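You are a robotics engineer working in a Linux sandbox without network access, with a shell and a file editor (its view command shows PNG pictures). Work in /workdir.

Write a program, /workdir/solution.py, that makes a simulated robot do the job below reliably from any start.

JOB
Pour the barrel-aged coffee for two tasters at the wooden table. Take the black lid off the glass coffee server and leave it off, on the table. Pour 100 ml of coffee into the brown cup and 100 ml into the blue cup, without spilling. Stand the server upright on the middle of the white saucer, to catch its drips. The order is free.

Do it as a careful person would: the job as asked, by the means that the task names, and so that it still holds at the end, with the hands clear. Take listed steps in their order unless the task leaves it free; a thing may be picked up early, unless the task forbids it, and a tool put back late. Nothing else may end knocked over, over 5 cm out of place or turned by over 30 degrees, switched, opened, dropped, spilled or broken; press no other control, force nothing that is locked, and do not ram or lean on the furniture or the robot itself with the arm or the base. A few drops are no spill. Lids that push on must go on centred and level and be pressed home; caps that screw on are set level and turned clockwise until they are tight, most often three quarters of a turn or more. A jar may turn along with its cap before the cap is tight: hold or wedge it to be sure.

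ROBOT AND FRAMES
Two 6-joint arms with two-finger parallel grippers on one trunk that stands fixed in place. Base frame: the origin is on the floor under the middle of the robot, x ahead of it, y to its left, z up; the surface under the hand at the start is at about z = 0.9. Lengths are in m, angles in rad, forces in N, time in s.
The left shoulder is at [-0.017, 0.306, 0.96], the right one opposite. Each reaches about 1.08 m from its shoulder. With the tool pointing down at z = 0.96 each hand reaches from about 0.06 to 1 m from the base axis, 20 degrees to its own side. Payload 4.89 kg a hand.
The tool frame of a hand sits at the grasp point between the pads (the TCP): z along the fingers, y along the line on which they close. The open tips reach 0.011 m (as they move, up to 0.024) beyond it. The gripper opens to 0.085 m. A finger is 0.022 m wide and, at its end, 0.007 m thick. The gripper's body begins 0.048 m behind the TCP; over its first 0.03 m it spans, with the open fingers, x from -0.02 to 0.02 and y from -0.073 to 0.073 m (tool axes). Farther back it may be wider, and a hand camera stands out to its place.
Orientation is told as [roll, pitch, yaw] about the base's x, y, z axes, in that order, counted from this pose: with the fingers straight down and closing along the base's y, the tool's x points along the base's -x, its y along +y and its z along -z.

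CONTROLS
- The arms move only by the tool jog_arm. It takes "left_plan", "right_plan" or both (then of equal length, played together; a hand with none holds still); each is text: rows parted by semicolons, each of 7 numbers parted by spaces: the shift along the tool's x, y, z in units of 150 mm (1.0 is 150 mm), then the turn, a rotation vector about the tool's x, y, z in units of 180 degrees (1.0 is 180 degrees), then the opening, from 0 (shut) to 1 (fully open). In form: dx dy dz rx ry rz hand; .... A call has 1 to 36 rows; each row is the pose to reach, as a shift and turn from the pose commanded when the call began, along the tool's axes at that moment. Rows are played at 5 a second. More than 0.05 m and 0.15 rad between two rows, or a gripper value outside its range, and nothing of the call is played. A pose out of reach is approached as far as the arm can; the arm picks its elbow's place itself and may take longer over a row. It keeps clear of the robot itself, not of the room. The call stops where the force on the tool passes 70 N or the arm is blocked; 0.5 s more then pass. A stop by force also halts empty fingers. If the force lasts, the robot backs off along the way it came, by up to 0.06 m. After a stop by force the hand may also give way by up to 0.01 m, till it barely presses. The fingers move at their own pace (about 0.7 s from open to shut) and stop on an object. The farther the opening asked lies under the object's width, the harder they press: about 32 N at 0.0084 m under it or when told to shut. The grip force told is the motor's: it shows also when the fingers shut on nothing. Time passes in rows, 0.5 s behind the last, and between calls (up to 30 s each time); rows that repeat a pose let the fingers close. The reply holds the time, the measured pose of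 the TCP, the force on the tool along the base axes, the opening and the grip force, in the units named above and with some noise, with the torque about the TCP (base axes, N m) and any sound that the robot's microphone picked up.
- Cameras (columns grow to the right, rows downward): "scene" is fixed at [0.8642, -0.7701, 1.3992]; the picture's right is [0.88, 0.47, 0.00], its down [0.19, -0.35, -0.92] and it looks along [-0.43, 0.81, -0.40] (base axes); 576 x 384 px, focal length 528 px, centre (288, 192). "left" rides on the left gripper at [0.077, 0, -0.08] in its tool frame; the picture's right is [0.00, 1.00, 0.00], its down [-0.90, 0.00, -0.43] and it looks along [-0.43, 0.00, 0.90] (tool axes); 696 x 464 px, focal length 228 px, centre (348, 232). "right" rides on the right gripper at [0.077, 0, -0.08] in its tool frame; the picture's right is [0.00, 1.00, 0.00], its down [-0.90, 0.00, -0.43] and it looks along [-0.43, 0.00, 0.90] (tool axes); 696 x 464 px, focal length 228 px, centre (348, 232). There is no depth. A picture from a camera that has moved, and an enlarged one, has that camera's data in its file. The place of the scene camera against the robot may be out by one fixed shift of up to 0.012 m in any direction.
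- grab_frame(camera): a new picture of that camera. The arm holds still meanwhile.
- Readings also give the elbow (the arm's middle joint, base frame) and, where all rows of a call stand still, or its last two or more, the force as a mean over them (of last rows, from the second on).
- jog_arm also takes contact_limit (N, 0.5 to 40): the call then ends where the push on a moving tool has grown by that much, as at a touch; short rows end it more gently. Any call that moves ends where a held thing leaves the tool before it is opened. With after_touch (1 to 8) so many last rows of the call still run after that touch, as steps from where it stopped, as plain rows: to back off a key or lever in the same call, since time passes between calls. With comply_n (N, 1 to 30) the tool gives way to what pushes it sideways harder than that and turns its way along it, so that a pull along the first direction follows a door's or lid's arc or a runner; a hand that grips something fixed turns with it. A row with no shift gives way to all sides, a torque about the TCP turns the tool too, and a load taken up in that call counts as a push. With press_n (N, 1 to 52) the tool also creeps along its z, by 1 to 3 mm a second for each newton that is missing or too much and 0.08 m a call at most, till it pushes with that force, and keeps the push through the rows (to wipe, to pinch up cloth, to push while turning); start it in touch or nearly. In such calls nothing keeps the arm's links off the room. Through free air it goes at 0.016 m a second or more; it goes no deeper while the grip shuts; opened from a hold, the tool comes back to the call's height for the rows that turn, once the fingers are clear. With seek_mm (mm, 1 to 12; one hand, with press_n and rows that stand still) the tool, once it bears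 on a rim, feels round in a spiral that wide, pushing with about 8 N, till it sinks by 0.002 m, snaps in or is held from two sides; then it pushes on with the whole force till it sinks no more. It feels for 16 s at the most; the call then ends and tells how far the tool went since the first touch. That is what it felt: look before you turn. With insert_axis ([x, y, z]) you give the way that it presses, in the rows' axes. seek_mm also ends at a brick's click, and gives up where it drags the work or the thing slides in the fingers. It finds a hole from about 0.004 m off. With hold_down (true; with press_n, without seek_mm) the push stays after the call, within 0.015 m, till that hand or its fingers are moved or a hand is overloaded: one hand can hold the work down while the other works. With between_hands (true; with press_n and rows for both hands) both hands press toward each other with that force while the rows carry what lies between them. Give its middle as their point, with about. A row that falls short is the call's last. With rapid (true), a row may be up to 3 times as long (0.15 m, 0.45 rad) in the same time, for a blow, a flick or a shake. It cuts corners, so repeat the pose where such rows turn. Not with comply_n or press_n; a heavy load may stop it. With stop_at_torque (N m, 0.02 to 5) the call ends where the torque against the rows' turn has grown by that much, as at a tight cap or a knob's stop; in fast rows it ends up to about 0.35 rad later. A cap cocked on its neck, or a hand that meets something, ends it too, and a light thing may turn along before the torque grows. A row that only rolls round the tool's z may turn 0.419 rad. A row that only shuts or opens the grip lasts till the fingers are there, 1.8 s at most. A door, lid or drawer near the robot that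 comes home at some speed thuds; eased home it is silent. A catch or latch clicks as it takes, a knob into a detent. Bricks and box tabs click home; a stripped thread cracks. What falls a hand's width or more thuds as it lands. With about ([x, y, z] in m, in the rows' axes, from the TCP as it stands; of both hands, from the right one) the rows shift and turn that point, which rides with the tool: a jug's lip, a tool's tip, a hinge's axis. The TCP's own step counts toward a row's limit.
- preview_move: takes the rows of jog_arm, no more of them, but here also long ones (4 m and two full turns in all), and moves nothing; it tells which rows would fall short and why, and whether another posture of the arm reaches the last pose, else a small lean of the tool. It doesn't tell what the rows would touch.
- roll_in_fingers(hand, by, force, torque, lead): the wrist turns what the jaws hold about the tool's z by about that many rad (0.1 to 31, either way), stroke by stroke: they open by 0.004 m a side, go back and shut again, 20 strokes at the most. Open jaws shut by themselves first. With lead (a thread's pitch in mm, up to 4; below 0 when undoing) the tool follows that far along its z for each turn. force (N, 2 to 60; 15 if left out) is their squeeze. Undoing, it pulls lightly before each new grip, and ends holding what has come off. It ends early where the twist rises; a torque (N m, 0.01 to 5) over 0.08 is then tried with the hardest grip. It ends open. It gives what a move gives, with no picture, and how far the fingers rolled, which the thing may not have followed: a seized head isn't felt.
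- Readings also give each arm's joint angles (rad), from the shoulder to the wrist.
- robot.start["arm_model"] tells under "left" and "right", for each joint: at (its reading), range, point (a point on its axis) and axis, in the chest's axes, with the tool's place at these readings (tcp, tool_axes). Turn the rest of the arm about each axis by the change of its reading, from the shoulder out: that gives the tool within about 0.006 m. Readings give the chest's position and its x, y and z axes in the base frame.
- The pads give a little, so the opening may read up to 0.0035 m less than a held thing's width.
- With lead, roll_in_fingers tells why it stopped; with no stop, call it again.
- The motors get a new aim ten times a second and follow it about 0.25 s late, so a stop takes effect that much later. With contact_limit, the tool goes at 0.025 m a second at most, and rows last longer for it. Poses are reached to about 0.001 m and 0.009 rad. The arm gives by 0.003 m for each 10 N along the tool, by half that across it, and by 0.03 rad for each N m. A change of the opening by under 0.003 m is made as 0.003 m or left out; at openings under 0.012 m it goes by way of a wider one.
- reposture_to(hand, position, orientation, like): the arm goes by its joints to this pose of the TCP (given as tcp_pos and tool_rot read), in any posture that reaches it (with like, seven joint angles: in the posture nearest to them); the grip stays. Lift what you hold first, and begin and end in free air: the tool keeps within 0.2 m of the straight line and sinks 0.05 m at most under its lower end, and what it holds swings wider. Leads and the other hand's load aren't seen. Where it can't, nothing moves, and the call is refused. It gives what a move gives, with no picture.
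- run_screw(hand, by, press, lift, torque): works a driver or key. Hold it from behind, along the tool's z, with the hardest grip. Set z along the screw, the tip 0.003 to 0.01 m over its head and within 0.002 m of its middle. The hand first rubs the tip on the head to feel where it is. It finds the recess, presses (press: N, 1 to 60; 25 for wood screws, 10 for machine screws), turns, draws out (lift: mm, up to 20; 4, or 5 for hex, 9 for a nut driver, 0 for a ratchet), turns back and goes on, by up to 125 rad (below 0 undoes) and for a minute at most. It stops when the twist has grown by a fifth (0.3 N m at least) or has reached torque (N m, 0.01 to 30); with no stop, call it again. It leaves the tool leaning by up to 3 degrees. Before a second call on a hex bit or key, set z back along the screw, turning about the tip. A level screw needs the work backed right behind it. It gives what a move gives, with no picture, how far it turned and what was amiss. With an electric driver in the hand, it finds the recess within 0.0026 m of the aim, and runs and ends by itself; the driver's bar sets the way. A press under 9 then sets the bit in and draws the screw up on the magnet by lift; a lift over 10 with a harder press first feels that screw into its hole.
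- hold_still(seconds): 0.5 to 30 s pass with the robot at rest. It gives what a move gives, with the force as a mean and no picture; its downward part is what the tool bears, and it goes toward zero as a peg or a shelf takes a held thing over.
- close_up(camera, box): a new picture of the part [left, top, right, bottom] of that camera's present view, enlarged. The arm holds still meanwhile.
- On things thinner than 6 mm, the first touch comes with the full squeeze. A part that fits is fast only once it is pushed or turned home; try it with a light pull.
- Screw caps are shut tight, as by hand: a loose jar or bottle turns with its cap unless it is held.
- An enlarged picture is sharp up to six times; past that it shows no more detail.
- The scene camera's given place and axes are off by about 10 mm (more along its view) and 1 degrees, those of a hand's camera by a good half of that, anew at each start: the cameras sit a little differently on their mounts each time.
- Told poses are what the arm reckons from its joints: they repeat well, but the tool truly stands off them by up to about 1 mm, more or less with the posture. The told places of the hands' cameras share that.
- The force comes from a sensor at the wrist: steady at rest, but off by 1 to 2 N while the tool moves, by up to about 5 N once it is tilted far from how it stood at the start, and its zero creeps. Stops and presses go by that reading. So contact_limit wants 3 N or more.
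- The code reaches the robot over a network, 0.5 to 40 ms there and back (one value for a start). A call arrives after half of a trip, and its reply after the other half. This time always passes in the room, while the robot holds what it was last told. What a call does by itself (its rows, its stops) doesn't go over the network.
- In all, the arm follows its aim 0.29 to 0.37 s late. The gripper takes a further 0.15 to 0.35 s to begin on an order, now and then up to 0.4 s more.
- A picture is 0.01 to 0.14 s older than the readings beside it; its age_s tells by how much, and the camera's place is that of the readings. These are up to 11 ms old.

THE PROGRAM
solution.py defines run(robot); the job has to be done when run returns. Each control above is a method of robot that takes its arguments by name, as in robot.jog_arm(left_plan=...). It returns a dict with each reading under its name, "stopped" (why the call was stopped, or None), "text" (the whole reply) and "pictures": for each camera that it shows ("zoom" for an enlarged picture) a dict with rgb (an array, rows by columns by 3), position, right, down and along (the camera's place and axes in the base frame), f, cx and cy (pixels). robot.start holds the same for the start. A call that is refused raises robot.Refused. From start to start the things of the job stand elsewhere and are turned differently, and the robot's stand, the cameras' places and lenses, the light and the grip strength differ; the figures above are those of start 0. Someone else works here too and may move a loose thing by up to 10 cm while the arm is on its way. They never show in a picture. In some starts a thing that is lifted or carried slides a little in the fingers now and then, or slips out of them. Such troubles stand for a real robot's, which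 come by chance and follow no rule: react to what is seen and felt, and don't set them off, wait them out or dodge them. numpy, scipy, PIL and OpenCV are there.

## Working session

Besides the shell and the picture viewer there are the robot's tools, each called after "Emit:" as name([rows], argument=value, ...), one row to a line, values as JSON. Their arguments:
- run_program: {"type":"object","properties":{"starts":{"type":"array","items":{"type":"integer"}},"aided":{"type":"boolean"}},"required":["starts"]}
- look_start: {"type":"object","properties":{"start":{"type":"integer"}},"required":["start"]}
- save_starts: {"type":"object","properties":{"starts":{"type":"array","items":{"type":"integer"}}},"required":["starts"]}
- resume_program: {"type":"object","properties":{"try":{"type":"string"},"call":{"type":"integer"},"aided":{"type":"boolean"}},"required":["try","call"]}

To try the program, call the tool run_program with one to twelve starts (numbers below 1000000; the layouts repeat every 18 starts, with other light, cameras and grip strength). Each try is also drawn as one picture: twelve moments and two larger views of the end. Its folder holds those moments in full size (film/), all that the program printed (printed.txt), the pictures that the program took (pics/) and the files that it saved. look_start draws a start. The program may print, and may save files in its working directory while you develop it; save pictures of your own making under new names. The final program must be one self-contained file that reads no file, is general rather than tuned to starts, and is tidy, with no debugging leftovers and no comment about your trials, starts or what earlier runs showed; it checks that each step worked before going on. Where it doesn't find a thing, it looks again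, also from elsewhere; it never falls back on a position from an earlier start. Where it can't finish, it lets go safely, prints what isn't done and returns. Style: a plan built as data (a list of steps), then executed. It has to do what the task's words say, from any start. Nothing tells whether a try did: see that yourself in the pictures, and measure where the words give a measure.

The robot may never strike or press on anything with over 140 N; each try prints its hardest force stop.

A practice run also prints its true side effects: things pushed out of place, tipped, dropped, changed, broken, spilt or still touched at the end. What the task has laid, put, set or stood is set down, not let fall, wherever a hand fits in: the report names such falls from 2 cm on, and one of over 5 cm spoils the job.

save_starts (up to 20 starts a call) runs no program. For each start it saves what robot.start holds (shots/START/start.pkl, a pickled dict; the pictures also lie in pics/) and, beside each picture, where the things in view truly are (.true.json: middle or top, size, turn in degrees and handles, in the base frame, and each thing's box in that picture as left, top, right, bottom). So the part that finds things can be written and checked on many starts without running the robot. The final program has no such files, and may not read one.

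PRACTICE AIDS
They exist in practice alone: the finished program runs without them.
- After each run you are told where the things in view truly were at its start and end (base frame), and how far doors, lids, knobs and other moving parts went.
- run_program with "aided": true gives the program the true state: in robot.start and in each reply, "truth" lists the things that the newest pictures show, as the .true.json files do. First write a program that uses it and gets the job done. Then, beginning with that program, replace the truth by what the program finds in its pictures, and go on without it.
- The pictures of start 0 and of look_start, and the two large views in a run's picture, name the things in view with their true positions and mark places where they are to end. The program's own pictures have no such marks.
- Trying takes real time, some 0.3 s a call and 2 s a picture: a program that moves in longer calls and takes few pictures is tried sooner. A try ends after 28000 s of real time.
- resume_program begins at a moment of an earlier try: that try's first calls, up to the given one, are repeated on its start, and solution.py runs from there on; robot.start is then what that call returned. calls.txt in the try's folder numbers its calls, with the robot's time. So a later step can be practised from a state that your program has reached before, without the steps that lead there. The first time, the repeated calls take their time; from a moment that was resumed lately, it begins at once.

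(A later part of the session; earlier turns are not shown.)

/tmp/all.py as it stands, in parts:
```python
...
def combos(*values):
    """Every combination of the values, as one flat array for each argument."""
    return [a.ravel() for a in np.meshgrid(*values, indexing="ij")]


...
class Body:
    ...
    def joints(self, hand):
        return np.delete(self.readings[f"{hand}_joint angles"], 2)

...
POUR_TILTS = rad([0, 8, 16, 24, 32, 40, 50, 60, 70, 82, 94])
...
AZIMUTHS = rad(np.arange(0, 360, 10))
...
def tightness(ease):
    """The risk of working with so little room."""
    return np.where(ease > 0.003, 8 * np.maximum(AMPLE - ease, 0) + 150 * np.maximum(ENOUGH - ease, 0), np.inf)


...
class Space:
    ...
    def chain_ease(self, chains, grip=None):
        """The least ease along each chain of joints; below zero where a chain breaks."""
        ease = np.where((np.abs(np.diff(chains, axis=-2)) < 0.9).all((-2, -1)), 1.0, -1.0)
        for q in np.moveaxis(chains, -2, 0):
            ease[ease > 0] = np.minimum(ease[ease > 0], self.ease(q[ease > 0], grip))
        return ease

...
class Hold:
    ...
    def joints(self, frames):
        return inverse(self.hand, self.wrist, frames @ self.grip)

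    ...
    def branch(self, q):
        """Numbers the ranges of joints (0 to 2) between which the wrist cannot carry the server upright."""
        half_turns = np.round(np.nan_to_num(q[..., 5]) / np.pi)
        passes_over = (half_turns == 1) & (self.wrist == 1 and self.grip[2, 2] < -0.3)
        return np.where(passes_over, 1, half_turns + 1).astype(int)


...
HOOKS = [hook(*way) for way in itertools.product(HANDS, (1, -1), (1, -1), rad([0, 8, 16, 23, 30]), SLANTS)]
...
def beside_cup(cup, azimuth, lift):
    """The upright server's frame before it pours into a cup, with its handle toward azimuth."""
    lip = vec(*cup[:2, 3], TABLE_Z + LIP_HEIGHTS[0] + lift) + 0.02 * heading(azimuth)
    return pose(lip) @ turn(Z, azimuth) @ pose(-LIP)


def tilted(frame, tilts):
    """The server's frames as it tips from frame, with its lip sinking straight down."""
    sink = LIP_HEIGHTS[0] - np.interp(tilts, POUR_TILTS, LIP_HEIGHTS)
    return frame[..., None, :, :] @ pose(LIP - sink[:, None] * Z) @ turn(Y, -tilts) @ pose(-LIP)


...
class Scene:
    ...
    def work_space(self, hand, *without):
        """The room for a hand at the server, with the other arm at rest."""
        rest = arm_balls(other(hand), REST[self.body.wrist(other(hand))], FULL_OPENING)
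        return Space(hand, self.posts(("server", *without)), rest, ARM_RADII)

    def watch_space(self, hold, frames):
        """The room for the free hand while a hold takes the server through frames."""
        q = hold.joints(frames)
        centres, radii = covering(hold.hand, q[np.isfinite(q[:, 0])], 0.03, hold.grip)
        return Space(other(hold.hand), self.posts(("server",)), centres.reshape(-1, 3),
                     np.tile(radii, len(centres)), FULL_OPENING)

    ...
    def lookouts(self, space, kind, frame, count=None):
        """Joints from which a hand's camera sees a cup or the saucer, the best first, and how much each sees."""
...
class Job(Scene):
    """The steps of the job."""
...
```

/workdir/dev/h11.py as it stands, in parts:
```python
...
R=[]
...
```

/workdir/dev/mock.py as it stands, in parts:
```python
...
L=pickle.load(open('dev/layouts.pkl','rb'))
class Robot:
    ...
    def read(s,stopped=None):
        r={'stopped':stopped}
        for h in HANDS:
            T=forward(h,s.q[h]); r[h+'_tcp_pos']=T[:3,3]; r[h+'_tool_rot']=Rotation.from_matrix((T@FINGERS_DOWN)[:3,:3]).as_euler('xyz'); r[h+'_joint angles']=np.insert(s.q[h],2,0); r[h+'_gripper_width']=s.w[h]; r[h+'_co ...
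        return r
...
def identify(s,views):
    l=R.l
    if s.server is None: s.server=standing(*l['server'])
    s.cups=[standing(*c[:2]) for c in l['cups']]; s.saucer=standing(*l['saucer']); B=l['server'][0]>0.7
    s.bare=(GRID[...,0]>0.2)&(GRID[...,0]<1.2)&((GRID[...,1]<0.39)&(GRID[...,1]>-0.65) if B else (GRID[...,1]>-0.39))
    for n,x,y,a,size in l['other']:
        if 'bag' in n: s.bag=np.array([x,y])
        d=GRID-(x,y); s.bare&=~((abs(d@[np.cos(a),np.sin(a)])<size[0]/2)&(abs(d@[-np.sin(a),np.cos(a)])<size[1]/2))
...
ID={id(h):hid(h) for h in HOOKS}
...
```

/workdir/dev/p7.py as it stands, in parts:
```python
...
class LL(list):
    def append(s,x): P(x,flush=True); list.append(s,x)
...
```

```bash
cd /workdir && cat dev/z7.py; cat dev/mock.py; cat dev/mockall.sh; cat build.sh
```

```text
import sys
args=sys.argv[1:]; sys.argv=sys.argv[:1]
exec(open('dev/mock.py').read())
P=builtins.print
i=int(args[0]); R=Robot(i); R.log=[]; R.l=L[i]; j=Job(R); j.identify([])
stands=some(j.stands(0.08),1500)
H=[(hook(h,w,s,rad(p),rad(sl)),'%s%+d/%+d/p%d/s%d'%(h[0].upper(),w,s,p,sl)) for h in HANDS for w in (1,-1) for s in (1,-1) for p in (0,4,8,12,16,19,23) for sl in (-6,0,6,12)]
az,lift,side=combos(rad(np.arange(0,360,5)),[0,0.025,0.045,0.07,0.095],[-0.012,0,0.012])
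for stop in (0,1):
    frames=beside_cup(j.cups[stop],az,lift)@pose(side[:,None]*Y); out=[]
    for h,name in H:
        q=h.joints(tilted(frames,POUR_TILTS)); sp=j.work_space(h.hand,stop); e=sp.chain_ease(q,h.grip)
        if e.max()<0.003: continue
        es=h.ease_standing(j.work_space(h.hand),stands); bs=h.branch(h.joints(stands)); ok=set(bs[es>0.008])
        r=tightness(e)+6*lift+2*h.risk+np.where(np.isin(h.branch(q[:,0]),list(ok)),0,np.inf)
        for tag,m in (('all',np.ones(len(r),bool)),('noside',side==0)):
            f=np.argmin(np.where(m,r,np.inf))
            if np.isfinite(r[f]) and m[f]: out.append((tag,r[f],name,np.degrees(az[f]),lift[f],side[f],sp.gap(q[f],h.grip).min()*1000,joint_room(q[f]).min(),(e>0.003).sum()))
    for tag in ('all','noside'):
        for o in sorted(x for x in out if x[0]==tag)[:8]: P(stop,'%s %.2f %s az %.0f lift %.3f side %.3f gap %.0f room %.2f n %d'%o)
import sys,pickle,glob,time,traceback
src=''.join(open(f).read() for f in sorted(glob.glob('src/*.py'))); exec(compile(src,'all.py','exec')); open('/tmp/all.py','w').write(src)
import linecache; linecache.cache['all.py']=(len(src),None,src.splitlines(True),'all.py')
np.set_printoptions(precision=2,suppress=True,linewidth=200)
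L=pickle.load(open('dev/layouts.pkl','rb'))
class Robot:
    class Refused(Exception): pass
    def __init__(s,i):
        st=pickle.load(open(f'shots/{i}/start.pkl','rb')); s.q={h:np.delete(st[h+'_joint angles'],2) for h in HANDS}; s.w={h:0.085 for h in HANDS}; s.start=s.read(); s.n=0; s.mingap=1; s.rows=0
    def read(s,stopped=None):
        r={'stopped':stopped}
        for h in HANDS:
            T=forward(h,s.q[h]); r[h+'_tcp_pos']=T[:3,3]; r[h+'_tool_rot']=Rotation.from_matrix((T@FINGERS_DOWN)[:3,:3]).as_euler('xyz'); r[h+'_joint angles']=np.insert(s.q[h],2,0); r[h+'_gripper_width']=s.w[h]; r[h+'_contact_force']=np.zeros(3)
        return r
    def jog_arm(s,left_plan=None,right_plan=None,contact_limit=None,**k):
        h='left' if left_plan else 'right'; rows=np.array([[float(a) for a in r.split()] for r in (left_plan or right_plan).split(';')]); s.n+=1; s.rows+=len(rows)
        assert len(rows)<=36
        T0=forward(h,s.q[h]); P=np.array([T0]+[T0@nudge(r[:6]*ROW_UNITS) for r in rows]); d=offset(P[:-1],P[1:])
        assert norm(d[:,:3]).max()<0.05 and norm(d[:,3:]).max()<0.15
        down=contact_limit and P[-1][2,3]<T0[2,3]-0.005 and norm(P[-1][:2,3]-T0[:2,3])<0.003
        if down: P=np.array([T0,up(0.008)@P[-1]])
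        for T in P[1:]:
            q=inverse(h,np.sign(s.q[h][4]),T)
            if np.isnan(q[0]): s.log.append('UNREACH:'+','.join(f.name for f in traceback.extract_stack()[-8:-3])+str(s.q[h].round(2))); continue
            if np.abs(q-s.q[h]).max()>1.2: s.log.append('JUMP')
            s.q[h]=q
            j=s.job
            if j.cups:
                sp=replace(j.space(h),posts=j.posts(['server'])); g=float(sp.gap(q))
                if g<0.002 and T[2,3]>0.97:
                    c,r=covering(h,q,sp.opening); gs=[float(post_gap(c[1:],r[1:],p[None])) for p in sp.posts]+[float(ball_gap(c,r,sp.centres,sp.radii)-0.015)]; k=int(np.argmin(gs))
                    s.log.append('near:%s:%s:%.0f'%([f.name for f in traceback.extract_stack() if f.name not in ('call','jog','follow','jog_arm','line','shift')][-1],'self' if gs[k]>g+1e-6 else 'arm' if k==len(sp.posts) else sp.posts[k][:3].round(2),np.floor(g*200)*5))
                s.mingap=min(s.mingap,g)
        o=rows[-1,6]*0.085; s.w[h]=o if o>0 else (0.045 if s.w[h]>0.04 else 0.011)
        return s.read('as much as was asked' if down else None)
    def preview_move(s,**k): return {'text':'every row is in reach','stopped':None}
    def reposture_to(s,hand,like,**k): s.q[hand]=np.delete(like,2); return s.read()
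class FV:
    def __init__(s,cam,eye): s.camera=cam; s.eye=eye; s.wood_colour=np.ones(3)
Body.look=lambda s,h: FV(h,(s.tool(h)@CAMERA_MOUNT)[:3,3]); Body.zoom=lambda s,v,*a:v
fit_outline=lambda views,kind,frame,*a:(frame,1.0)
def search(views,kind,**k): return [(GRID[k['allowed']].mean(0),1.0)]
def coffee_in(view,cup,obs):
    R.clear=min(getattr(R,'clear',1),in_sight(view.eye,far_wall(cup,view.eye,61,np.linspace(0.053,0.029,5)),*obs).all(1).mean())
    j=R.job; key=tuple(cup[:2,3]); t=np.degrees(np.arccos(min(1,j.held_server()[2,2]))) if j.hold else 0
    left=min(R.left,np.interp(t,[40,50,60,65,70,75,80,85,90,95],[640,490,330,260,195,140,90,50,20,0])); R.vol[key]=R.vol.get(key,0)+R.left-left; R.left=left; return R.vol[key]
def identify(s,views):
    l=R.l
    if s.server is None: s.server=standing(*l['server'])
    s.cups=[standing(*c[:2]) for c in l['cups']]; s.saucer=standing(*l['saucer']); B=l['server'][0]>0.7
    s.bare=(GRID[...,0]>0.2)&(GRID[...,0]<1.2)&((GRID[...,1]<0.39)&(GRID[...,1]>-0.65) if B else (GRID[...,1]>-0.39))
    for n,x,y,a,size in l['other']:
        if 'bag' in n: s.bag=np.array([x,y])
        d=GRID-(x,y); s.bare&=~((abs(d@[np.cos(a),np.sin(a)])<size[0]/2)&(abs(d@[-np.sin(a),np.cos(a)])<size[1]/2))
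Scene.identify=identify
_init=Job.__init__
def init(s,r): _init(s,r); r.job=s
Job.__init__=init
def hid(h):
    z=h.grip[:3,2]; g=np.linalg.inv(HOOKED@turn(Y,-rad(10)))@h.grip; z=g[:3,2]
    return '%s%+d/%+d/p%.0f/s%.0f'%(h.hand[0].upper(),h.wrist,np.sign(z[1]),abs(np.degrees(np.arcsin(z[2]))),abs(np.degrees(np.arctan(z[0]/z[1]))))
ID={id(h):hid(h) for h in HOOKS}
fit_held=lambda v,f:(f,1.0); fit_standing=lambda v,f:(f,1.0); spot=lambda v,k,a,**_:standing(*GRID[a].mean(0))
Body.wait=lambda s,t:None; stands_on_middle=lambda *a:True
_lo=Scene.lookouts
def lo(s,*a):
    r=_lo(s,*a); s._sight=r[1][:1].sum(); return r
Scene.lookouts=lo
_w=Scene.watch
def w(s,h,kind,*a):
    r=_w(s,h,kind,*a); R.log.append('%s%.1f'%(kind[0],s._sight)); return r
Scene.watch=w
_ca=Job.carry
def ca(s,f):
    _ca(s,f)
    if f[2,3]>1.005: R.log.append('HIGH%.0f'%(f[2,3]*1000-991))
Job.carry=ca
_sd=Job.set_down
def sd(s,f,*a): R.log.append('(%.2f,%.2f,%.0f)'%(*f[:2,3],np.degrees(azimuth_of(f)))); _sd(s,f,*a)
Job.set_down=sd
_rh=Job.reach_handle
def rh(s,hold,*a): R.log.append(ID.get(id(hold),'pinch '+hold.hand)); return _rh(s,hold,*a)
Job.reach_handle=rh
import builtins
def print(*a): R.log.append(' '.join(map(str,a)).replace('A cup holds ','w%.1f '%getattr(R,'clear',1))); R.clear=1
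def perturbed(l,rng):
    l=pickle.loads(pickle.dumps(l))
    for _ in range(100):
        k=rng.integers(4); d=heading(rng.uniform(0,7))[:2]*rng.uniform(0.05,0.1)
        P=[np.array(l['server'][:2]),*[np.array(c[:2]) for c in l['cups']],np.array(l['saucer'])]; p=P[k]+d
        O=[np.array(o[1:3]) for o in l['other']]
        if min(norm(p-x) for i,x in enumerate(P+O) if i!=k)>0.16 and 0.27<p[0]<1.06 and -0.32<p[1]<0.32:
            if k==0: l['server']=(*p,l['server'][2]+rng.uniform(-0.5,0.5))
            elif k==3: l['saucer']=p
            else: l['cups'][k-1]=(*p,0)
            R.log.append(f'moved {k} to {p}'); return l
    return l
import os
NOISE=int(os.environ.get('NOISE',0)); RNG=np.random.default_rng(NOISE)
if NOISE:
    _id=Scene.identify
    def identify2(s,v):
        _id(s,v); s.bag=s.bag+RNG.normal(size=2)*0.006; s.cups=[pose(vec(*RNG.normal(size=2)*0.0015,0))@c for c in s.cups]
    Scene.identify=identify2
    def fit_held(v,f):
        j=R.job; z=(np.linalg.inv(HOOKED)@j.hook.grip)[:3,2]; fresh=j.hold is j.hook
        yaw=-np.sign(z[1])*rad((6 if fresh and j.hook.untwist[0,1]**2+j.hook.untwist[1,2]**2>1e-4 else 0)+RNG.normal(0.8,1.0))
        return f@HOOKED@pose(RNG.normal(size=3)*0.001)@turn(Z,yaw)@np.linalg.inv(HOOKED),1.0
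_ca2=Job.carry
def ca2(s,f):
    try: _ca2(s,f)
    except NoWay: R.log.append('NOWAY(%.2f,%.2f,%.0f)'%(*f[:2,3],np.degrees(azimuth_of(f)))); raise
Job.carry=ca2
for a in sys.argv[1:]:
    n=int(a); i=n%18; R=Robot(i); R.log=[]; R.l=L[i] if n<18 else perturbed(L[i],np.random.default_rng(n)); R.left=300; R.vol={}; t=time.time()
    try: run(R)
    except Exception: traceback.print_exc(limit=-3)
    builtins.print(n,'%.0fs calls %d rows %d gap %.0f'%(time.time()-t,R.n,R.rows,R.mingap*1000),*[x for k,x in enumerate(R.log) if k==0 or x!=R.log[k-1]],flush=True)
#!/bin/bash
cd /workdir; export OMP_NUM_THREADS=1 OPENBLAS_NUM_THREADS=1
echo "$@" | tr ' ' '\n' | xargs -P2 -I{} sh -c 'timeout 400 python3 dev/mock.py {} || echo {} TIMEOUT' 2>&1 | sed 's/ 99 ml.//g; s/calls.*gap -[0-9]*//; s/ c1.0/ c/g; s/\/s0//g; s/Could not [^:]*:/!/g' | sort -n | cut -c1-300
#!/bin/bash
cd /workdir
if [ "$1" = "d" ]; then cat src/*.py dev/debug.py ${2:+dev/$2} > solution.py; else cat src/*.py > solution.py; fi
python3 -c "import ast;ast.parse(open('solution.py').read())" && wc -l solution.py
```

```bash
cd /workdir && export OMP_NUM_THREADS=1 OPENBLAS_NUM_THREADS=1 && cat > dev/z8.py <<'EOF'
import sys
args=sys.argv[1:]; sys.argv=sys.argv[:1]
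exec(open('dev/mock.py').read())
P=builtins.print
i=int(args[0]); R=Robot(i); R.log=[]; R.l=L[i]; j=Job(R); j.identify([])
az,lifts=combos(AZIMUTHS,[0,0.025,0.045,0.07])
for cup in (0,1):
    frames=beside_cup(j.cups[cup],az,lifts); out=[]
    for h in HOOKS:
        q=h.joints(tilted(frames,POUR_TILTS))
        bare=tightness(j.work_space(h.hand,cup).chain_ease(q,h.grip))+6*lifts
        order=np.argsort(bare)[:np.isfinite(bare).sum()]
        for k in order[:4]:
            space=j.watch_space(h,tilted(frames[k],POUR_TILTS[::2]))
            s100=j.lookouts(space,'cup',j.cups[cup],100)[1].max(initial=0)
            sall=j.lookouts(space,'cup',j.cups[cup])[1].max(initial=0)
            out.append((bare[k]+2*h.risk,ID[id(h)],int(h.branch(q[k,0])),np.degrees(az[k]),lifts[k],bare[k],s100,sall))
    for o in sorted(out)[:16]: P(cup,'%.2f %s br%d az %.0f lift %.3f bare %.2f sight100 %.2f all %.2f'%o)
EOF
python3 dev/z8.py 11
```

```text
0 0.12 R-1/-1/p8/s6 br1 az 120 lift 0.000 bare 0.12 sight100 0.00 all 0.00
0 0.16 R-1/-1/p0/s6 br1 az 130 lift 0.000 bare 0.12 sight100 0.17 all 0.17
0 0.16 R-1/-1/p0/s6 br1 az 120 lift 0.000 bare 0.12 sight100 0.00 all 0.00
0 0.16 R-1/-1/p0/s6 br1 az 110 lift 0.000 bare 0.12 sight100 0.00 all 0.00
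0 0.19 R-1/-1/p0/s6 br1 az 130 lift 0.025 bare 0.15 sight100 0.17 all 0.17
0 0.24 R-1/-1/p8/s6 br1 az 130 lift 0.000 bare 0.24 sight100 0.17 all 0.17
0 0.28 R-1/-1/p0/s0 br1 az 120 lift 0.000 bare 0.12 sight100 0.00 all 0.00
0 0.28 R-1/-1/p0/s0 br1 az 130 lift 0.000 bare 0.12 sight100 0.17 all 0.17
0 0.30 R-1/-1/p8/s0 br1 az 120 lift 0.000 bare 0.18 sight100 0.00 all 0.00
0 0.35 R-1/-1/p8/s6 br1 az 130 lift 0.025 bare 0.35 sight100 0.17 all 0.17
0 0.37 R-1/-1/p8/s0 br1 az 130 lift 0.000 bare 0.25 sight100 0.17 all 0.17
0 0.37 R-1/-1/p8/s6 br1 az 120 lift 0.025 bare 0.37 sight100 0.00 all 0.00
0 0.52 R-1/-1/p0/s0 br1 az 120 lift 0.025 bare 0.36 sight100 0.00 all 0.00
0 0.54 L+1/-1/p8/s12 br2 az 70 lift 0.000 bare 0.22 sight100 1.00 all 1.00
0 0.58 L+1/-1/p8/s12 br2 az 80 lift 0.000 bare 0.26 sight100 1.00 all 1.00
0 0.60 L+1/-1/p8/s0 br2 az 70 lift 0.000 bare 0.48 sight100 1.00 all 1.00
1 0.47 R-1/-1/p0/s6 br1 az 100 lift 0.045 bare 0.43 sight100 0.00 all 0.00
1 0.49 R-1/-1/p0/s6 br1 az 110 lift 0.070 bare 0.45 sight100 0.00 all 0.00
1 0.52 R-1/-1/p0/s6 br1 az 110 lift 0.045 bare 0.48 sight100 0.00 all 0.00
1 0.55 R-1/-1/p0/s0 br1 az 110 lift 0.045 bare 0.39 sight100 0.00 all 0.00
1 0.57 R-1/-1/p8/s6 br1 az 120 lift 0.070 bare 0.57 sight100 0.17 all 0.17
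1 0.57 R-1/-1/p8/s0 br1 az 120 lift 0.045 bare 0.45 sight100 0.17 all 0.17
1 0.57 R-1/-1/p8/s6 br1 az 130 lift 0.070 bare 0.57 sight100 0.00 all 0.50
1 0.60 R-1/-1/p8/s0 br1 az 110 lift 0.045 bare 0.48 sight100 0.00 all 0.00
1 0.60 R-1/-1/p0/s6 br1 az 120 lift 0.070 bare 0.56 sight100 0.17 all 0.17
1 0.61 R-1/-1/p0/s0 br1 az 120 lift 0.045 bare 0.45 sight100 0.00 all 0.17
1 0.67 R-1/-1/p8/s6 br1 az 110 lift 0.070 bare 0.67 sight100 0.00 all 0.00
1 0.71 R-1/+1/p0/s6 br1 az 280 lift 0.070 bare 0.67 sight100 1.00 all 1.00
1 0.81 R-1/+1/p8/s0 br1 az 270 lift 0.070 bare 0.69 sight100 1.00 all 1.00
1 0.82 R-1/-1/p0/s0 br1 az 110 lift 0.070 bare 0.66 sight100 0.00 all 0.00
1 0.93 R-1/-1/p0/s0 br1 az 110 lift 0.025 bare 0.77 sight100 0.00 all 0.00
1 1.15 R-1/-1/p8/s0 br1 az 110 lift 0.025 bare 1.03 sight100 0.00 all 0.00
```

```bash
cd /workdir && ./build.sh d && cat dev/S.sh && cat dev/L.sh && cat dev/debug.py | head -80
```

```text
1701 solution.py
#!/bin/bash
# S.sh run: per start: holds, swings, troubles
cd /workdir
for d in runs/$1_start*; do echo "${d##*start}: $(grep -E '\] (swing|> reach_handle|!|held|HEARD)' $d/log.txt | sed -E "s/^\[[0-9]+ [0-9]+s\] //; s/> reach_handle \('(.)[a-z]*', (-?1), '?([^')]*)'?\)/<\1\2 \3>/; s/held (.)[a-z]* 1 .* share ([0-9.]*) .*tilt ([0-9]*)\).*/\1\2 T\3/; s/held (.)[a-z]* 1 .* share ([0-9.]*) .*/\1\2/; s/swing ([0-9.inf]*) .*/s\1;/" | tr '\n' ' ' | cut -c1-${W:-400})"; done
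#!/bin/bash
# L.sh run start [regex]: compact log
grep -E "${3:-.}" /workdir/runs/$1_start$2/log.txt | sed -e 's/stopped in row \([0-9]*\) ([a-z]* hand): the force on the tool changed by as much as was asked[^{]*/touch \1 /' -e 's/ 0\.9000//g' -e 's/ tilt 0\.0//' -e 's/  */ /g' | cut -c1-${W:-200}


# ================= DEBUG (dev only) =================
import pickle as _pk, time as _tm
from PIL import Image as _Im
np.set_printoptions(precision=3, suppress=True, linewidth=200)
_LOG = open('log.txt', 'w'); _S = {'n': 0, 'calls': 0, 'truth': None}
def _log(*a): print('[%d %.0fs]' % (_S['calls'], _S.get('t', 0)), *a, file=_LOG, flush=True)
_call = Body.call
def _call2(self, control, **k):
    _S['calls'] += 1
    if control == 'preview_move':
        r = _call(self, control, **k)
        if 'short' in r['text']: _log('PREVIEW', r['text'][:200], [(h, self.joints(h)) for h in HANDS if h + '_plan' in k])
        return r
    r = _call(self, control, **k); _S['t'] = r.get('time', _S.get('t', 0))
    if r.get('truth') is not None and control in ('grab_frame', 'close_up'): _S['truth'] = r['truth']
    if r.get('stopped'): _log('STOP', r['stopped'][:100], {h: (r.get(h + '_tcp_pos'), r.get(h + '_contact_force'), r.get(h + '_gripper_width')) for h in HANDS if h + '_plan' in k})
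    if control == 'jog_arm' and ('short' in r['text'] or 'reach' in r['text']) and not r.get('stopped'): _log('TEXT', r['text'][:330].replace('\n', ' | '), [(h, self.joints(h)) for h in HANDS if h + '_plan' in k])
    if r.get('heard'): _log('HEARD', r['heard'])
    if control in ('grab_frame', 'close_up'):
        _S['pic'] = r['pictures']['zoom' if control == 'close_up' else k['camera']]
    return r
Body.call = _call2
_vi = View.__init__
def _vi2(self, *a, **k): _vi(self, *a, **k); self.no = _S['calls']; self.pic = a[1]; self.truth = _S['truth']
View.__init__ = _vi2
def _dump(tag, view, **k):
    _pk.dump(dict(camera=view.camera, pic=view.pic, mounts=dict(view.mounts), opening=view.opening, wood=view.wood_colour, truth=view.truth, **k), open('v%03d_%s.pkl' % (view.no, tag), 'wb'))
def _desc(f): return '%.4f %.4f %.4f az %.1f tilt %.1f' % (*f[:3, 3], np.degrees(azimuth_of(f)), np.degrees(np.arccos(min(1, f[2, 2]))))
def _tr(view, kind):
    out = []
    for t in view.truth or []:
        if t['name'].endswith(kind.split()[-1]):
            a = rad(t.get('yaw') or 0); c = np.array(t['centre'][:2]) + {'cup': 0.013, 'saucer': 0, 'lid': 0}.get(kind, 0.0113) * heading(a)[:2]
            out.append('T(%.4f %.4f %.4f az %.0f tilt %s)' % (*c, t.get('foot_top_z', [0])[0], np.degrees(wrap(a + np.pi)), t.get('tilt')))
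    return ' '.join(out)
_fo = fit_outline
def fit_outline(views, kind, frame, *a, **k):
    f, share = _fo(views, kind, frame, *a, **k)
    if not _S.get('quiet') and (len(views) == 1 or kind == 'server' and share > 0.3):
        _log('fit', kind, len(views), _desc(f), 'share %.2f' % share, 'moved', offset(frame, f)[:3] * 1000, np.degrees(offset(frame, f)[3:]).round(1), _tr(views[-1], kind))
        if len(views) == 1: _dump(kind.replace(' ', ''), views[0], kind=kind, before=frame, after=f)
    return f, share
_cal = calibrate
def calibrate(views, things, mounts):
    _S['quiet'] = True; _cal(views, things, mounts); _S['quiet'] = False
    _log('mounts', len(things), {h: m * 1000 for h, m in mounts.items()})
_ci = coffee_in
def coffee_in(view, cup, obs):
    _S['quiet'] = True; _dump('level', view, cup=cup, obs=obs, tilt=_S.get('tilt'))
    try: v = _ci(view, cup, obs)
    finally: _S['quiet'] = False
    j = _S['job']; _log('ml %.1f' % v, 'tilt %.2f' % np.degrees(np.arccos(min(1, j.held_server()[2, 2]))) if j.hold else '', [t.get('tilt') for t in view.truth or [] if t['name'] == 'coffee server'], 'w', j.hold and j.body.width(j.hold.hand), 'off', [((np.array(t['centre']) - apply(j.held_server(), np.array([[0.0113, 0, 0.06]]))[0]) * 1000).round() for t in view.truth or [] if t['name'] == 'coffee server' and j.hold])
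    return v
def _wrap(cls, name):
    f = getattr(cls, name)
    def g(self, *a, **k):
        _S['job'] = self; t = _tm.process_time()
        _log('>', name, *[(x.hand, x.wrist, HOOKS_ID.get(id(x))) if isinstance(x, Hold) else _desc(x) if getattr(x, 'shape', 0) == (4, 4) else x for x in a if not callable(x) and not isinstance(x, (list, View, Space)) and getattr(x, 'shape', (4, 4)) == (4, 4)])
        if name == 'identify':
            _pk.dump([(v.camera, v.pic, v.truth, v.opening) for v in a[0]], open('survey%d.pkl' % self.surveys, 'wb'))
        try: return f(self, *a, **k)
        except Trouble as e: _log('! %s: %s' % (name, e)); raise
    setattr(cls, name, g)
def _hid(h):
    z = (np.linalg.inv(HOOKED @ turn(Y, -rad(10))) @ h.grip)[:3, 2]
    return '%+d/p%.0f/s%.0f' % (np.sign(z[1]), abs(np.degrees(np.arcsin(z[2]))), abs(np.degrees(np.arctan(z[0] / z[1]))))
HOOKS_ID = {id(h): _hid(h) for h in HOOKS}
def _outer(name, tag):
    f = globals()[name]
    def g(views, frame):
        _S['quiet'] = True; r, share = f(views, frame); _S['quiet'] = False
        v = views[-1] if isinstance(views, list) else views; n = len(views) if isinstance(views, list) else 1
        if n == 1 or share > 0.3: _log(tag, v.camera, n, _desc(r), 'share %.2f' % share, 'moved', (offset(frame, r)[:3] * 1000).round(1), np.degrees(offset(frame, r)[3:]).round(1), _tr(v, 'server'))
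        if n == 1: _dump('server', v, kind='server', before=frame, after=r)
        return r, share
    globals()[name] = g
_outer('fit_held', 'held'); _outer('fit_standing', 'stands')
for _n in 'identify watch'.split(): _wrap(Scene, _n)
```

Emit:
run_program(starts=[146,155,157,173,175,191,148,149], aided=true)

```text
start 146: the program ran to its end; ended at 452 s after 275 calls; force stops 0; side effects: none; picture: runs/060_start146/film.png
truly, at the start (base frame, m): coffee server middle [0.507, -0.285, 0.96], turned 68.0 degrees; coffee cup middle [0.273, 0.108, 0.929], turned 83.0 degrees; coffee cup middle [0.687, 0.069, 0.929], turned -88.0 degrees; saucer middle [1.032, 0.16, 0.91], turned 122.0 degrees; server lid middle [0.511, -0.275, 1.017], turned 68.0 degrees; coffee bag middle [0.565, 0.331, 0.992], turned 71.0 degrees
truly, at the end (base frame, m): coffee server middle [1.026, 0.151, 0.971], turned 59.0 degrees; coffee cup middle [0.273, 0.108, 0.929], turned 83.0 degrees; coffee cup middle [0.687, 0.069, 0.929], turned -88.0 degrees; saucer middle [1.032, 0.16, 0.91], turned 121.0 degrees; coffee bag middle [0.565, 0.331, 0.992], turned 71.0 degrees
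truly, parts that move: kitchen scale tare button slides from 0 (shut) to 2 (open) mm: -0 at the start, -0 to -0 on the way, -0 at the end
A cup holds 100 ml.
A cup holds 101 ml.
Done.

start 155: the program ran to its end; ended at 419 s after 249 calls; force stops 0; side effects: none; picture: runs/060_start155/film.png
truly, at the start (base frame, m): coffee server middle [0.907, 0.151, 0.96], turned 152.0 degrees; coffee cup middle [1.002, -0.045, 0.929], turned -35.0 degrees; coffee cup middle [1.03, -0.216, 0.929], turned 11.0 degrees; saucer middle [0.397, 0.02, 0.91], turned 76.0 degrees; teaspoon middle [0.57, -0.23, 0.907], turned -6.0 degrees; kitchen scale tare button middle [0.474, 0.175, 0.919], slid to -0.0 (shut 0.0, open 0.002); kitchen scale middle [0.56, 0.23, 0.909], turned -90.0 degrees
truly, at the end (base frame, m): coffee server middle [0.405, 0.025, 0.97], turned -140.0 degrees; coffee cup middle [1.002, -0.045, 0.929], turned -35.0 degrees; coffee cup middle [1.03, -0.216, 0.929], turned 11.0 degrees; saucer middle [0.397, 0.02, 0.91], turned 76.0 degrees; kitchen scale tare button middle [0.474, 0.175, 0.919], slid to -0.0 (shut 0.0, open 0.002); kitchen scale middle [0.56, 0.23, 0.909], turned -90.0 degrees
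truly, parts that move: kitchen scale tare button slides from 0 (shut) to 2 (open) mm: -0 at the start, -0 to -0 on the way, -0 at the end
A cup holds 99 ml.
A cup holds 98 ml.
Done.

start 157: the program ran to its end; ended at 520 s after 324 calls; force stops 0; side effects: none; picture: runs/060_start157/film.png
truly, at the start (base frame, m): coffee server middle [0.571, -0.244, 0.96], turned 169.0 degrees; coffee cup middle [0.292, 0.061, 0.929], turned -154.0 degrees; coffee cup middle [0.64, 0.115, 0.929], turned 128.0 degrees; saucer middle [1.059, 0.11, 0.91], turned 64.0 degrees; server lid middle [0.56, -0.242, 1.017], turned 170.0 degrees; coffee bag middle [0.542, 0.331, 0.992], turned 71.0 degrees
truly, at the end (base frame, m): coffee server middle [1.051, 0.1, 0.971], turned 41.0 degrees; coffee cup middle [0.292, 0.061, 0.929], turned -154.0 degrees; coffee cup middle [0.64, 0.115, 0.929], turned 128.0 degrees; saucer middle [1.059, 0.11, 0.91], turned 64.0 degrees; server lid middle [0.4, -0.238, 0.911], turned 170.0 degrees; coffee bag middle [0.542, 0.331, 0.992], turned 71.0 degrees
truly, parts that move: kitchen scale tare button slides from 0 (shut) to 2 (open) mm: -0 at the start, -0 to -0 on the way, -0 at the end
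A cup holds 99 ml.
A cup holds 99 ml.
Done.

start 173: the program ran to its end; ended at 400 s after 242 calls; force stops 0; side effects: none; picture: runs/060_start173/film.png
truly, at the start (base frame, m): coffee server middle [0.907, 0.151, 0.96], turned 152.0 degrees; coffee cup middle [1.002, -0.045, 0.929], turned -35.0 degrees; coffee cup middle [1.03, -0.216, 0.929], turned 11.0 degrees; saucer middle [0.397, 0.02, 0.91], turned 76.0 degrees; kitchen scale middle [0.56, 0.23, 0.909], turned -90.0 degrees; kitchen scale tare button middle [0.474, 0.175, 0.919], slid to -0.0 (shut 0.0, open 0.002); server lid middle [0.897, 0.156, 1.017], turned 152.0 degrees
truly, at the end (base frame, m): coffee server middle [0.404, 0.025, 0.97], turned -149.0 degrees; coffee cup middle [1.002, -0.045, 0.929], turned -35.0 degrees; coffee cup middle [1.03, -0.216, 0.929], turned 11.0 degrees; saucer middle [0.397, 0.02, 0.91], turned 76.0 degrees; kitchen scale tare button middle [0.474, 0.175, 0.919], slid to -0.0 (shut 0.0, open 0.002); kitchen scale middle [0.56, 0.23, 0.909], turned -90.0 degrees
truly, parts that move: kitchen scale tare button slides from 0 (shut) to 2 (open) mm: -0 at the start, -0 to -0 on the way, -0 at the end
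A cup holds 98 ml.
A cup holds 101 ml.
Done.

start 175: the program ran to its end; ended at 519 s after 323 calls; force stops 0; side effects: none; picture: runs/060_start175/film.png
truly, at the start (base frame, m): coffee server middle [0.571, -0.244, 0.96], turned 169.0 degrees; coffee cup middle [0.292, 0.061, 0.929], turned -154.0 degrees; coffee cup middle [0.64, 0.115, 0.929], turned 128.0 degrees; saucer middle [1.059, 0.11, 0.91], turned 64.0 degrees; server lid middle [0.56, -0.242, 1.017], turned 170.0 degrees; coffee bag middle [0.542, 0.331, 0.992], turned 71.0 degrees
truly, at the end (base frame, m): coffee server middle [1.05, 0.1, 0.971], turned 41.0 degrees; coffee cup middle [0.292, 0.061, 0.929], turned -154.0 degrees; coffee cup middle [0.64, 0.115, 0.929], turned 128.0 degrees; saucer middle [1.059, 0.11, 0.91], turned 64.0 degrees; coffee bag middle [0.542, 0.331, 0.992], turned 71.0 degrees
truly, parts that move: kitchen scale tare button slides from 0 (shut) to 2 (open) mm: -0 at the start, -0 to -0 on the way, -0 at the end
A cup holds 100 ml.
A cup holds 101 ml.
Done.

start 191: the program ran to its end; ended at 483 s after 291 calls; force stops 0; side effects: none; picture: runs/060_start191/film.png
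truly, at the start (base frame, m): coffee server middle [0.907, 0.151, 0.96], turned 152.0 degrees; coffee cup middle [1.002, -0.046, 0.929], turned -35.0 degrees; coffee cup middle [1.03, -0.216, 0.929], turned 11.0 degrees; saucer middle [0.397, 0.02, 0.91], turned 76.0 degrees; teaspoon middle [0.57, -0.23, 0.907], turned -6.0 degrees; kitchen scale tare button middle [0.474, 0.175, 0.919], slid to -0.0 (shut 0.0, open 0.002); kitchen scale middle [0.56, 0.23, 0.909], turned -90.0 degrees
truly, at the end (base frame, m): coffee server middle [0.407, 0.024, 0.971], turned -150.0 degrees; coffee cup middle [1.002, -0.046, 0.929], turned -35.0 degrees; coffee cup middle [1.03, -0.216, 0.929], turned 11.0 degrees; saucer middle [0.397, 0.02, 0.91], turned 76.0 degrees; kitchen scale tare button middle [0.474, 0.175, 0.919], slid to -0.0 (shut 0.0, open 0.002); kitchen scale middle [0.56, 0.23, 0.909], turned -90.0 degrees
truly, parts that move: kitchen scale tare button slides from 0 (shut) to 2 (open) mm: -0 at the start, -0 to -0 on the way, -0 at the end
A cup holds 101 ml.
A cup holds 99 ml.
Done.

start 148: the program ran to its end; ended at 527 s after 305 calls; force stops 0; side effects: none; picture: runs/060_start148/film.png
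truly, at the start (base frame, m): coffee server middle [0.53, -0.143, 0.96], turned 85.0 degrees; coffee cup middle [0.397, -0.08, 0.929], turned -88.0 degrees; coffee cup middle [0.431, 0.251, 0.929], turned -178.0 degrees; saucer middle [0.829, 0.116, 0.91], turned -83.0 degrees; server lid middle [0.531, -0.132, 1.017], turned 85.0 degrees
truly, at the end (base frame, m): coffee server middle [0.833, 0.106, 0.971], turned 121.0 degrees; coffee cup middle [0.397, -0.08, 0.929], turned -88.0 degrees; coffee cup middle [0.431, 0.251, 0.929], turned -178.0 degrees; saucer middle [0.829, 0.116, 0.91], turned -84.0 degrees; coffee bag middle [0.592, 0.381, 0.992], turned 71.0 degrees
truly, parts that move: kitchen scale tare button slides from 0 (shut) to 2 (open) mm: -0 at the start, -0 to -0 on the way, -0 at the end
A cup holds 100 ml.
A cup holds 100 ml.
Could not stand the server on the middle of the saucer: the server does not sit well in the hand.
Done.

start 149: the program ran to its end; ended at 521 s after 290 calls; force stops 0; side effects: none; picture: runs/060_start149/film.png
truly, at the start (base frame, m): coffee server middle [0.377, -0.104, 0.96], turned 27.0 degrees; coffee cup middle [0.395, 0.2, 0.929], turned -4.0 degrees; coffee cup middle [0.727, -0.035, 0.929], turned -134.0 degrees; saucer middle [1.002, 0.078, 0.91], turned -114.0 degrees; coffee bag middle [0.563, 0.331, 0.992], turned 71.0 degrees; server lid middle [0.387, -0.099, 1.017], turned 27.0 degrees; teaspoon middle [0.83, 0.23, 0.907], turned 174.0 degrees
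truly, at the end (base frame, m): coffee server middle [0.998, 0.067, 0.971], turned 61.0 degrees; coffee cup middle [0.395, 0.2, 0.929], turned -3.0 degrees; coffee cup middle [0.727, -0.035, 0.929], turned -134.0 degrees; saucer middle [1.003, 0.078, 0.91], turned -113.0 degrees; coffee bag middle [0.563, 0.331, 0.992], turned 71.0 degrees
truly, parts that move: kitchen scale tare button slides from 0 (shut) to 2 (open) mm: -0 at the start, -0 to -0 on the way, -0 at the end
A cup holds 100 ml.
A cup holds 99 ml.
Could not stand the server on the middle of the saucer: the server does not sit well in the hand.
Done.
```

```bash
cd /workdir && W=700 dev/S.sh 060; W=220 dev/L.sh 060 148 '> |swing|held|!' | tail -45
```

```text
146: HEARD pop <r-1 +1/p8/s6> r0.36 T0 s5.1; r0.41 T0 s4.9; r0.44 T0 s5.0; r0.44 T1 s4.7; r0.47 T0 s4.6; r0.36 T0 s4.6; <l-1 +1/p8/s6> l0.35 T0 s3.2; l0.36 T0 s3.2; 
148: HEARD pop <r-1 +1/p16/s0> r0.37 T1 s0.7; r0.36 T1 s3.5; r0.39 T3 s6.5; r0.40 T2 s7.1; r0.49 T11 s16.8; r0.49 T11 s16.8; r0.56 T12 s20.1; <r-1 +1/p16/s6> r0.36 T0 s5.8; r0.35 T0 s6.2; 
149: HEARD pop <r1 -1/p23/s6> r0.36 T1 s4.9; r0.38 T1 s5.7; r0.46 T4 s10.0; r0.46 T4 s9.8; r0.44 T9 s16.7; r0.46 T9 s16.7; r0.45 T10 s16.8; <l-1 +1/p8/s6> l0.46 T1 s2.7; l0.40 T1 s3.7; 
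155: HEARD pop <l1 None> <r1 +1/p16/s18> r0.44 T3 s4.5; r0.41 T4 s5.8; r0.39 T4 s5.3; r0.39 T4 s5.5; r0.41 T4 s5.0; r0.41 T4 s5.0; 
157: HEARD pop <l1 -1/p23/s12> l0.45 T1 s1.5; l0.45 T0 s1.8; <r-1 +1/p16/s6> r0.39 T1 s2.5; r0.40 T1 s3.7; r0.39 T1 s3.3; r0.45 T1 s2.9; r0.45 T1 s3.5; r0.43 T1 s3.9; <l-1 +1/p0/s18> l0.55 T0 s1.3; l0.44 T1 s1.0; 
173: HEARD pop <l1 None> <r1 +1/p16/s18> r0.44 T0 s1.9; r0.47 T2 s2.9; r0.51 T4 s6.0; r0.49 T5 s6.2; r0.55 T9 s11.0; r0.50 T8 s10.7; 
175: HEARD pop <l1 -1/p23/s12> l0.43 T0 s2.4; l0.41 T0 s1.6; <r-1 +1/p16/s6> r0.33 T1 s5.6; r0.35 T1 s6.2; r0.33 T1 s4.7; r0.32 T0 s5.7; r0.33 T1 s5.0; r0.32 T0 s5.3; <l-1 +1/p0/s18> l0.52 T1 s1.5; l0.48 T1 s0.6; 
191: HEARD pop <l1 None> <r-1 +1/p8/s0> r0.29 T0 s1.7; r0.29 T1 s2.0; <r1 +1/p16/s18> r0.40 T0 s2.8; r0.36 T1 s3.1; r0.38 T1 s3.4; r0.43 T3 s4.2; r0.43 T3 s4.3; r0.44 T6 s6.8; 
[73 145s] grip right 0 -> 0.0108 [0.5088, -0.206, 0.985] [-0.1, -0.6, 0.0]
[74 147s] grip right 0.0145 -> 0.0144 [0.5087, -0.2061, 0.9851] [-0.2, -0.9, -0.1]
[77 151s] grip right 0 -> 0.0105 [0.5191, -0.207, 0.9822] [0.4, -1.5, 0.8]
[83 157s] held right 1 0.5348 -0.1317 0.9231 az -95.8 tilt 0.9 share 0.37 moved [-0.1 0.7 -0.4] [ 0.3 -0.6 -0.1] T(0.5328 -0.1297 0.9210 az -94 tilt 1)
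[83 157s] swing 0.7 lean [ 0.3 -0.6] total [-1. 0.2 0.5 0. 0. -0.1]
[85 160s] > carry 0.4230 -0.1604 0.9910 az -70.0
[87 165s] > watch cup 0.3983 -0.0928 az 0.0
[91 170s] held right 1 0.4226 -0.1625 0.9895 az -71.9 tilt 2.7 share 0.36 moved [ 0.2 -1.1 -0.7] [-2.6 -0.6 -2.1] T(0.4220 -0.1615 0.9880 az -69 tilt 1)
[91 170s] swing 3.5 lean [-2.3 -1.3] total [-1.6 -0.2 0.6 0. 0. -2.2]
[149 254s] held right 1 0.4224 -0.1645 0.9897 az -72.1 tilt 4.7 share 0.39 moved [0.7 0.3 0.6] [-2. -0.8 -2.2] T(0.4231 -0.1624 0.9860 az -70 tilt 3)
[149 254s] swing 6.5 lean [-4.2 -2.2] total [-2. -0. 2.3 0. -0. -4.3]
[149 254s] > carry 0.4810 0.2136 0.9910 az -30.0
[155 267s] > watch cup 0.4186 0.2496 az 0.0
[159 270s] held right 1 0.4808 0.2069 0.9901 az -30.8 tilt 4.8 share 0.40 moved [-0. -1.3 0.4] [-0.9 1.7 -0.5] T(0.4800 0.2103 0.9860 az -28 tilt 2)
[159 270s] swing 7.1 lean [-5. -0.6] total [ 0.3 -0.9 0.5 0. 0. -5. ]
[196 335s] held right 1 0.4812 0.2118 0.9883 az -37.5 tilt 10.8 share 0.49 moved [ 1.1 5.7 -1.2] [-5.8 -0.5 -7.8] T(0.4830 0.2208 0.9740 az -37 tilt 11)
[196 335s] swing 16.8 lean [-10.7 -2.1] total [ 0.3 2.6 -0.2 0. 0. -12.6]
[197 335s] held right 1 0.4813 0.2117 0.9883 az -37.6 tilt 10.9 share 0.49 moved [ 0.1 -0. -0. ] [-0. -0. -0.] T(0.4830 0.2208 0.9740 az -37 tilt 11)
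[197 335s] swing 16.8 lean [-10.7 -2.2] total [ 0.4 2.6 -0.2 0. 0. -12.7]
[197 335s] > carry 0.6600 0.1900 0.9900 az -40.0
[202 350s] held right 1 0.6532 0.1781 0.9865 az -43.0 tilt 12.5 share 0.56 moved [ 0.1 1.3 -1.3] [-1.7 -0.5 -2.8] T(0.6566 0.1886 0.9700 az -42 tilt 12)
[202 350s] swing 20.1 lean [-12.2 -3.2] total [ -0.4 2.3 -0.8 0. 0. -15.3]
[202 350s] > lower 0.6600 0.1900 az -40.0 0.0
[206 354s] > let_go ('right', -1, None)
[207 356s] grip right 0.0145 -> 0.0147 [0.7167, 0.1379, 0.9857] [2.2, -1.6, -1.7]
[210 360s] grip right 0.021 -> 0.0207 [0.7115, 0.128, 0.9876] [2.1, -0.7, -2.2]
[213 365s] grip right 0.085 -> 0.0852 [0.685, 0.0762, 0.9946] [2.1, -0.8, -2.1]
[255 429s] > identify
[255 429s] > pick_up_server
[255 429s] > reach_handle ('right', -1, '+1/p16/s6')
[265 470s] grip right 0.021 -> 0.0207 [0.675, 0.0884, 1.0015] [1.6, -0.7, -1.7]
[268 475s] grip right 0 -> 0.0108 [0.7117, 0.1332, 0.9841] [0.9, 0.0, -1.4]
[269 477s] grip right 0.0145 -> 0.0141 [0.7117, 0.1332, 0.9841] [1.3, -0.3, -1.4]
[272 481s] grip right 0 -> 0.0105 [0.718, 0.1406, 0.982] [1.9, -0.6, -1.8]
[278 489s] held right 1 0.6653 0.1955 0.9258 az -42.3 tilt 0.7 share 0.36 moved [1.2 6. 0.7] [-0.3 -0.3 -5.8] T(0.6623 0.1953 0.9240 az -40 tilt 0)
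[278 489s] swing 5.8 lean [-0.3 -0.3] total [ 0.5 -1.2 1.1 0. 0. -5.8]
[280 492s] > carry 0.8293 0.1157 1.0000 az -60.0
[282 495s] > watch saucer 0.8293 0.1157 az 0.0
[286 500s] held right 1 0.8289 0.1160 0.9995 az -60.4 tilt 0.4 share 0.35 moved [-0.9 0.4 -0.1] [ 0. -0. -0.3] T(0.8260 0.1166 0.9980 az -58 tilt 0)
[286 500s] swing 6.2 lean [-0.3 -0.4] total [-0.4 -1.2 1. -0. 0. -6.2]
[286 500s] > lower 0.8292 0.1157 0.9100 az -60.0 0.0
[290 505s] > let_go ('right', -1, None)
[291 507s] grip right 0.0145 -> 0.0147 [0.8621, 0.0461, 0.9932] [0.2, -0.9, -1.0]
[294 511s] grip right 0.021 -> 0.0207 [0.8554, 0.0413, 0.9964] [1.3, -0.6, -1.6]
[297 516s] grip right 0.085 -> 0.0852 [0.8074, 0.0082, 1.0114] [1.7, 0.4, -1.8]
```

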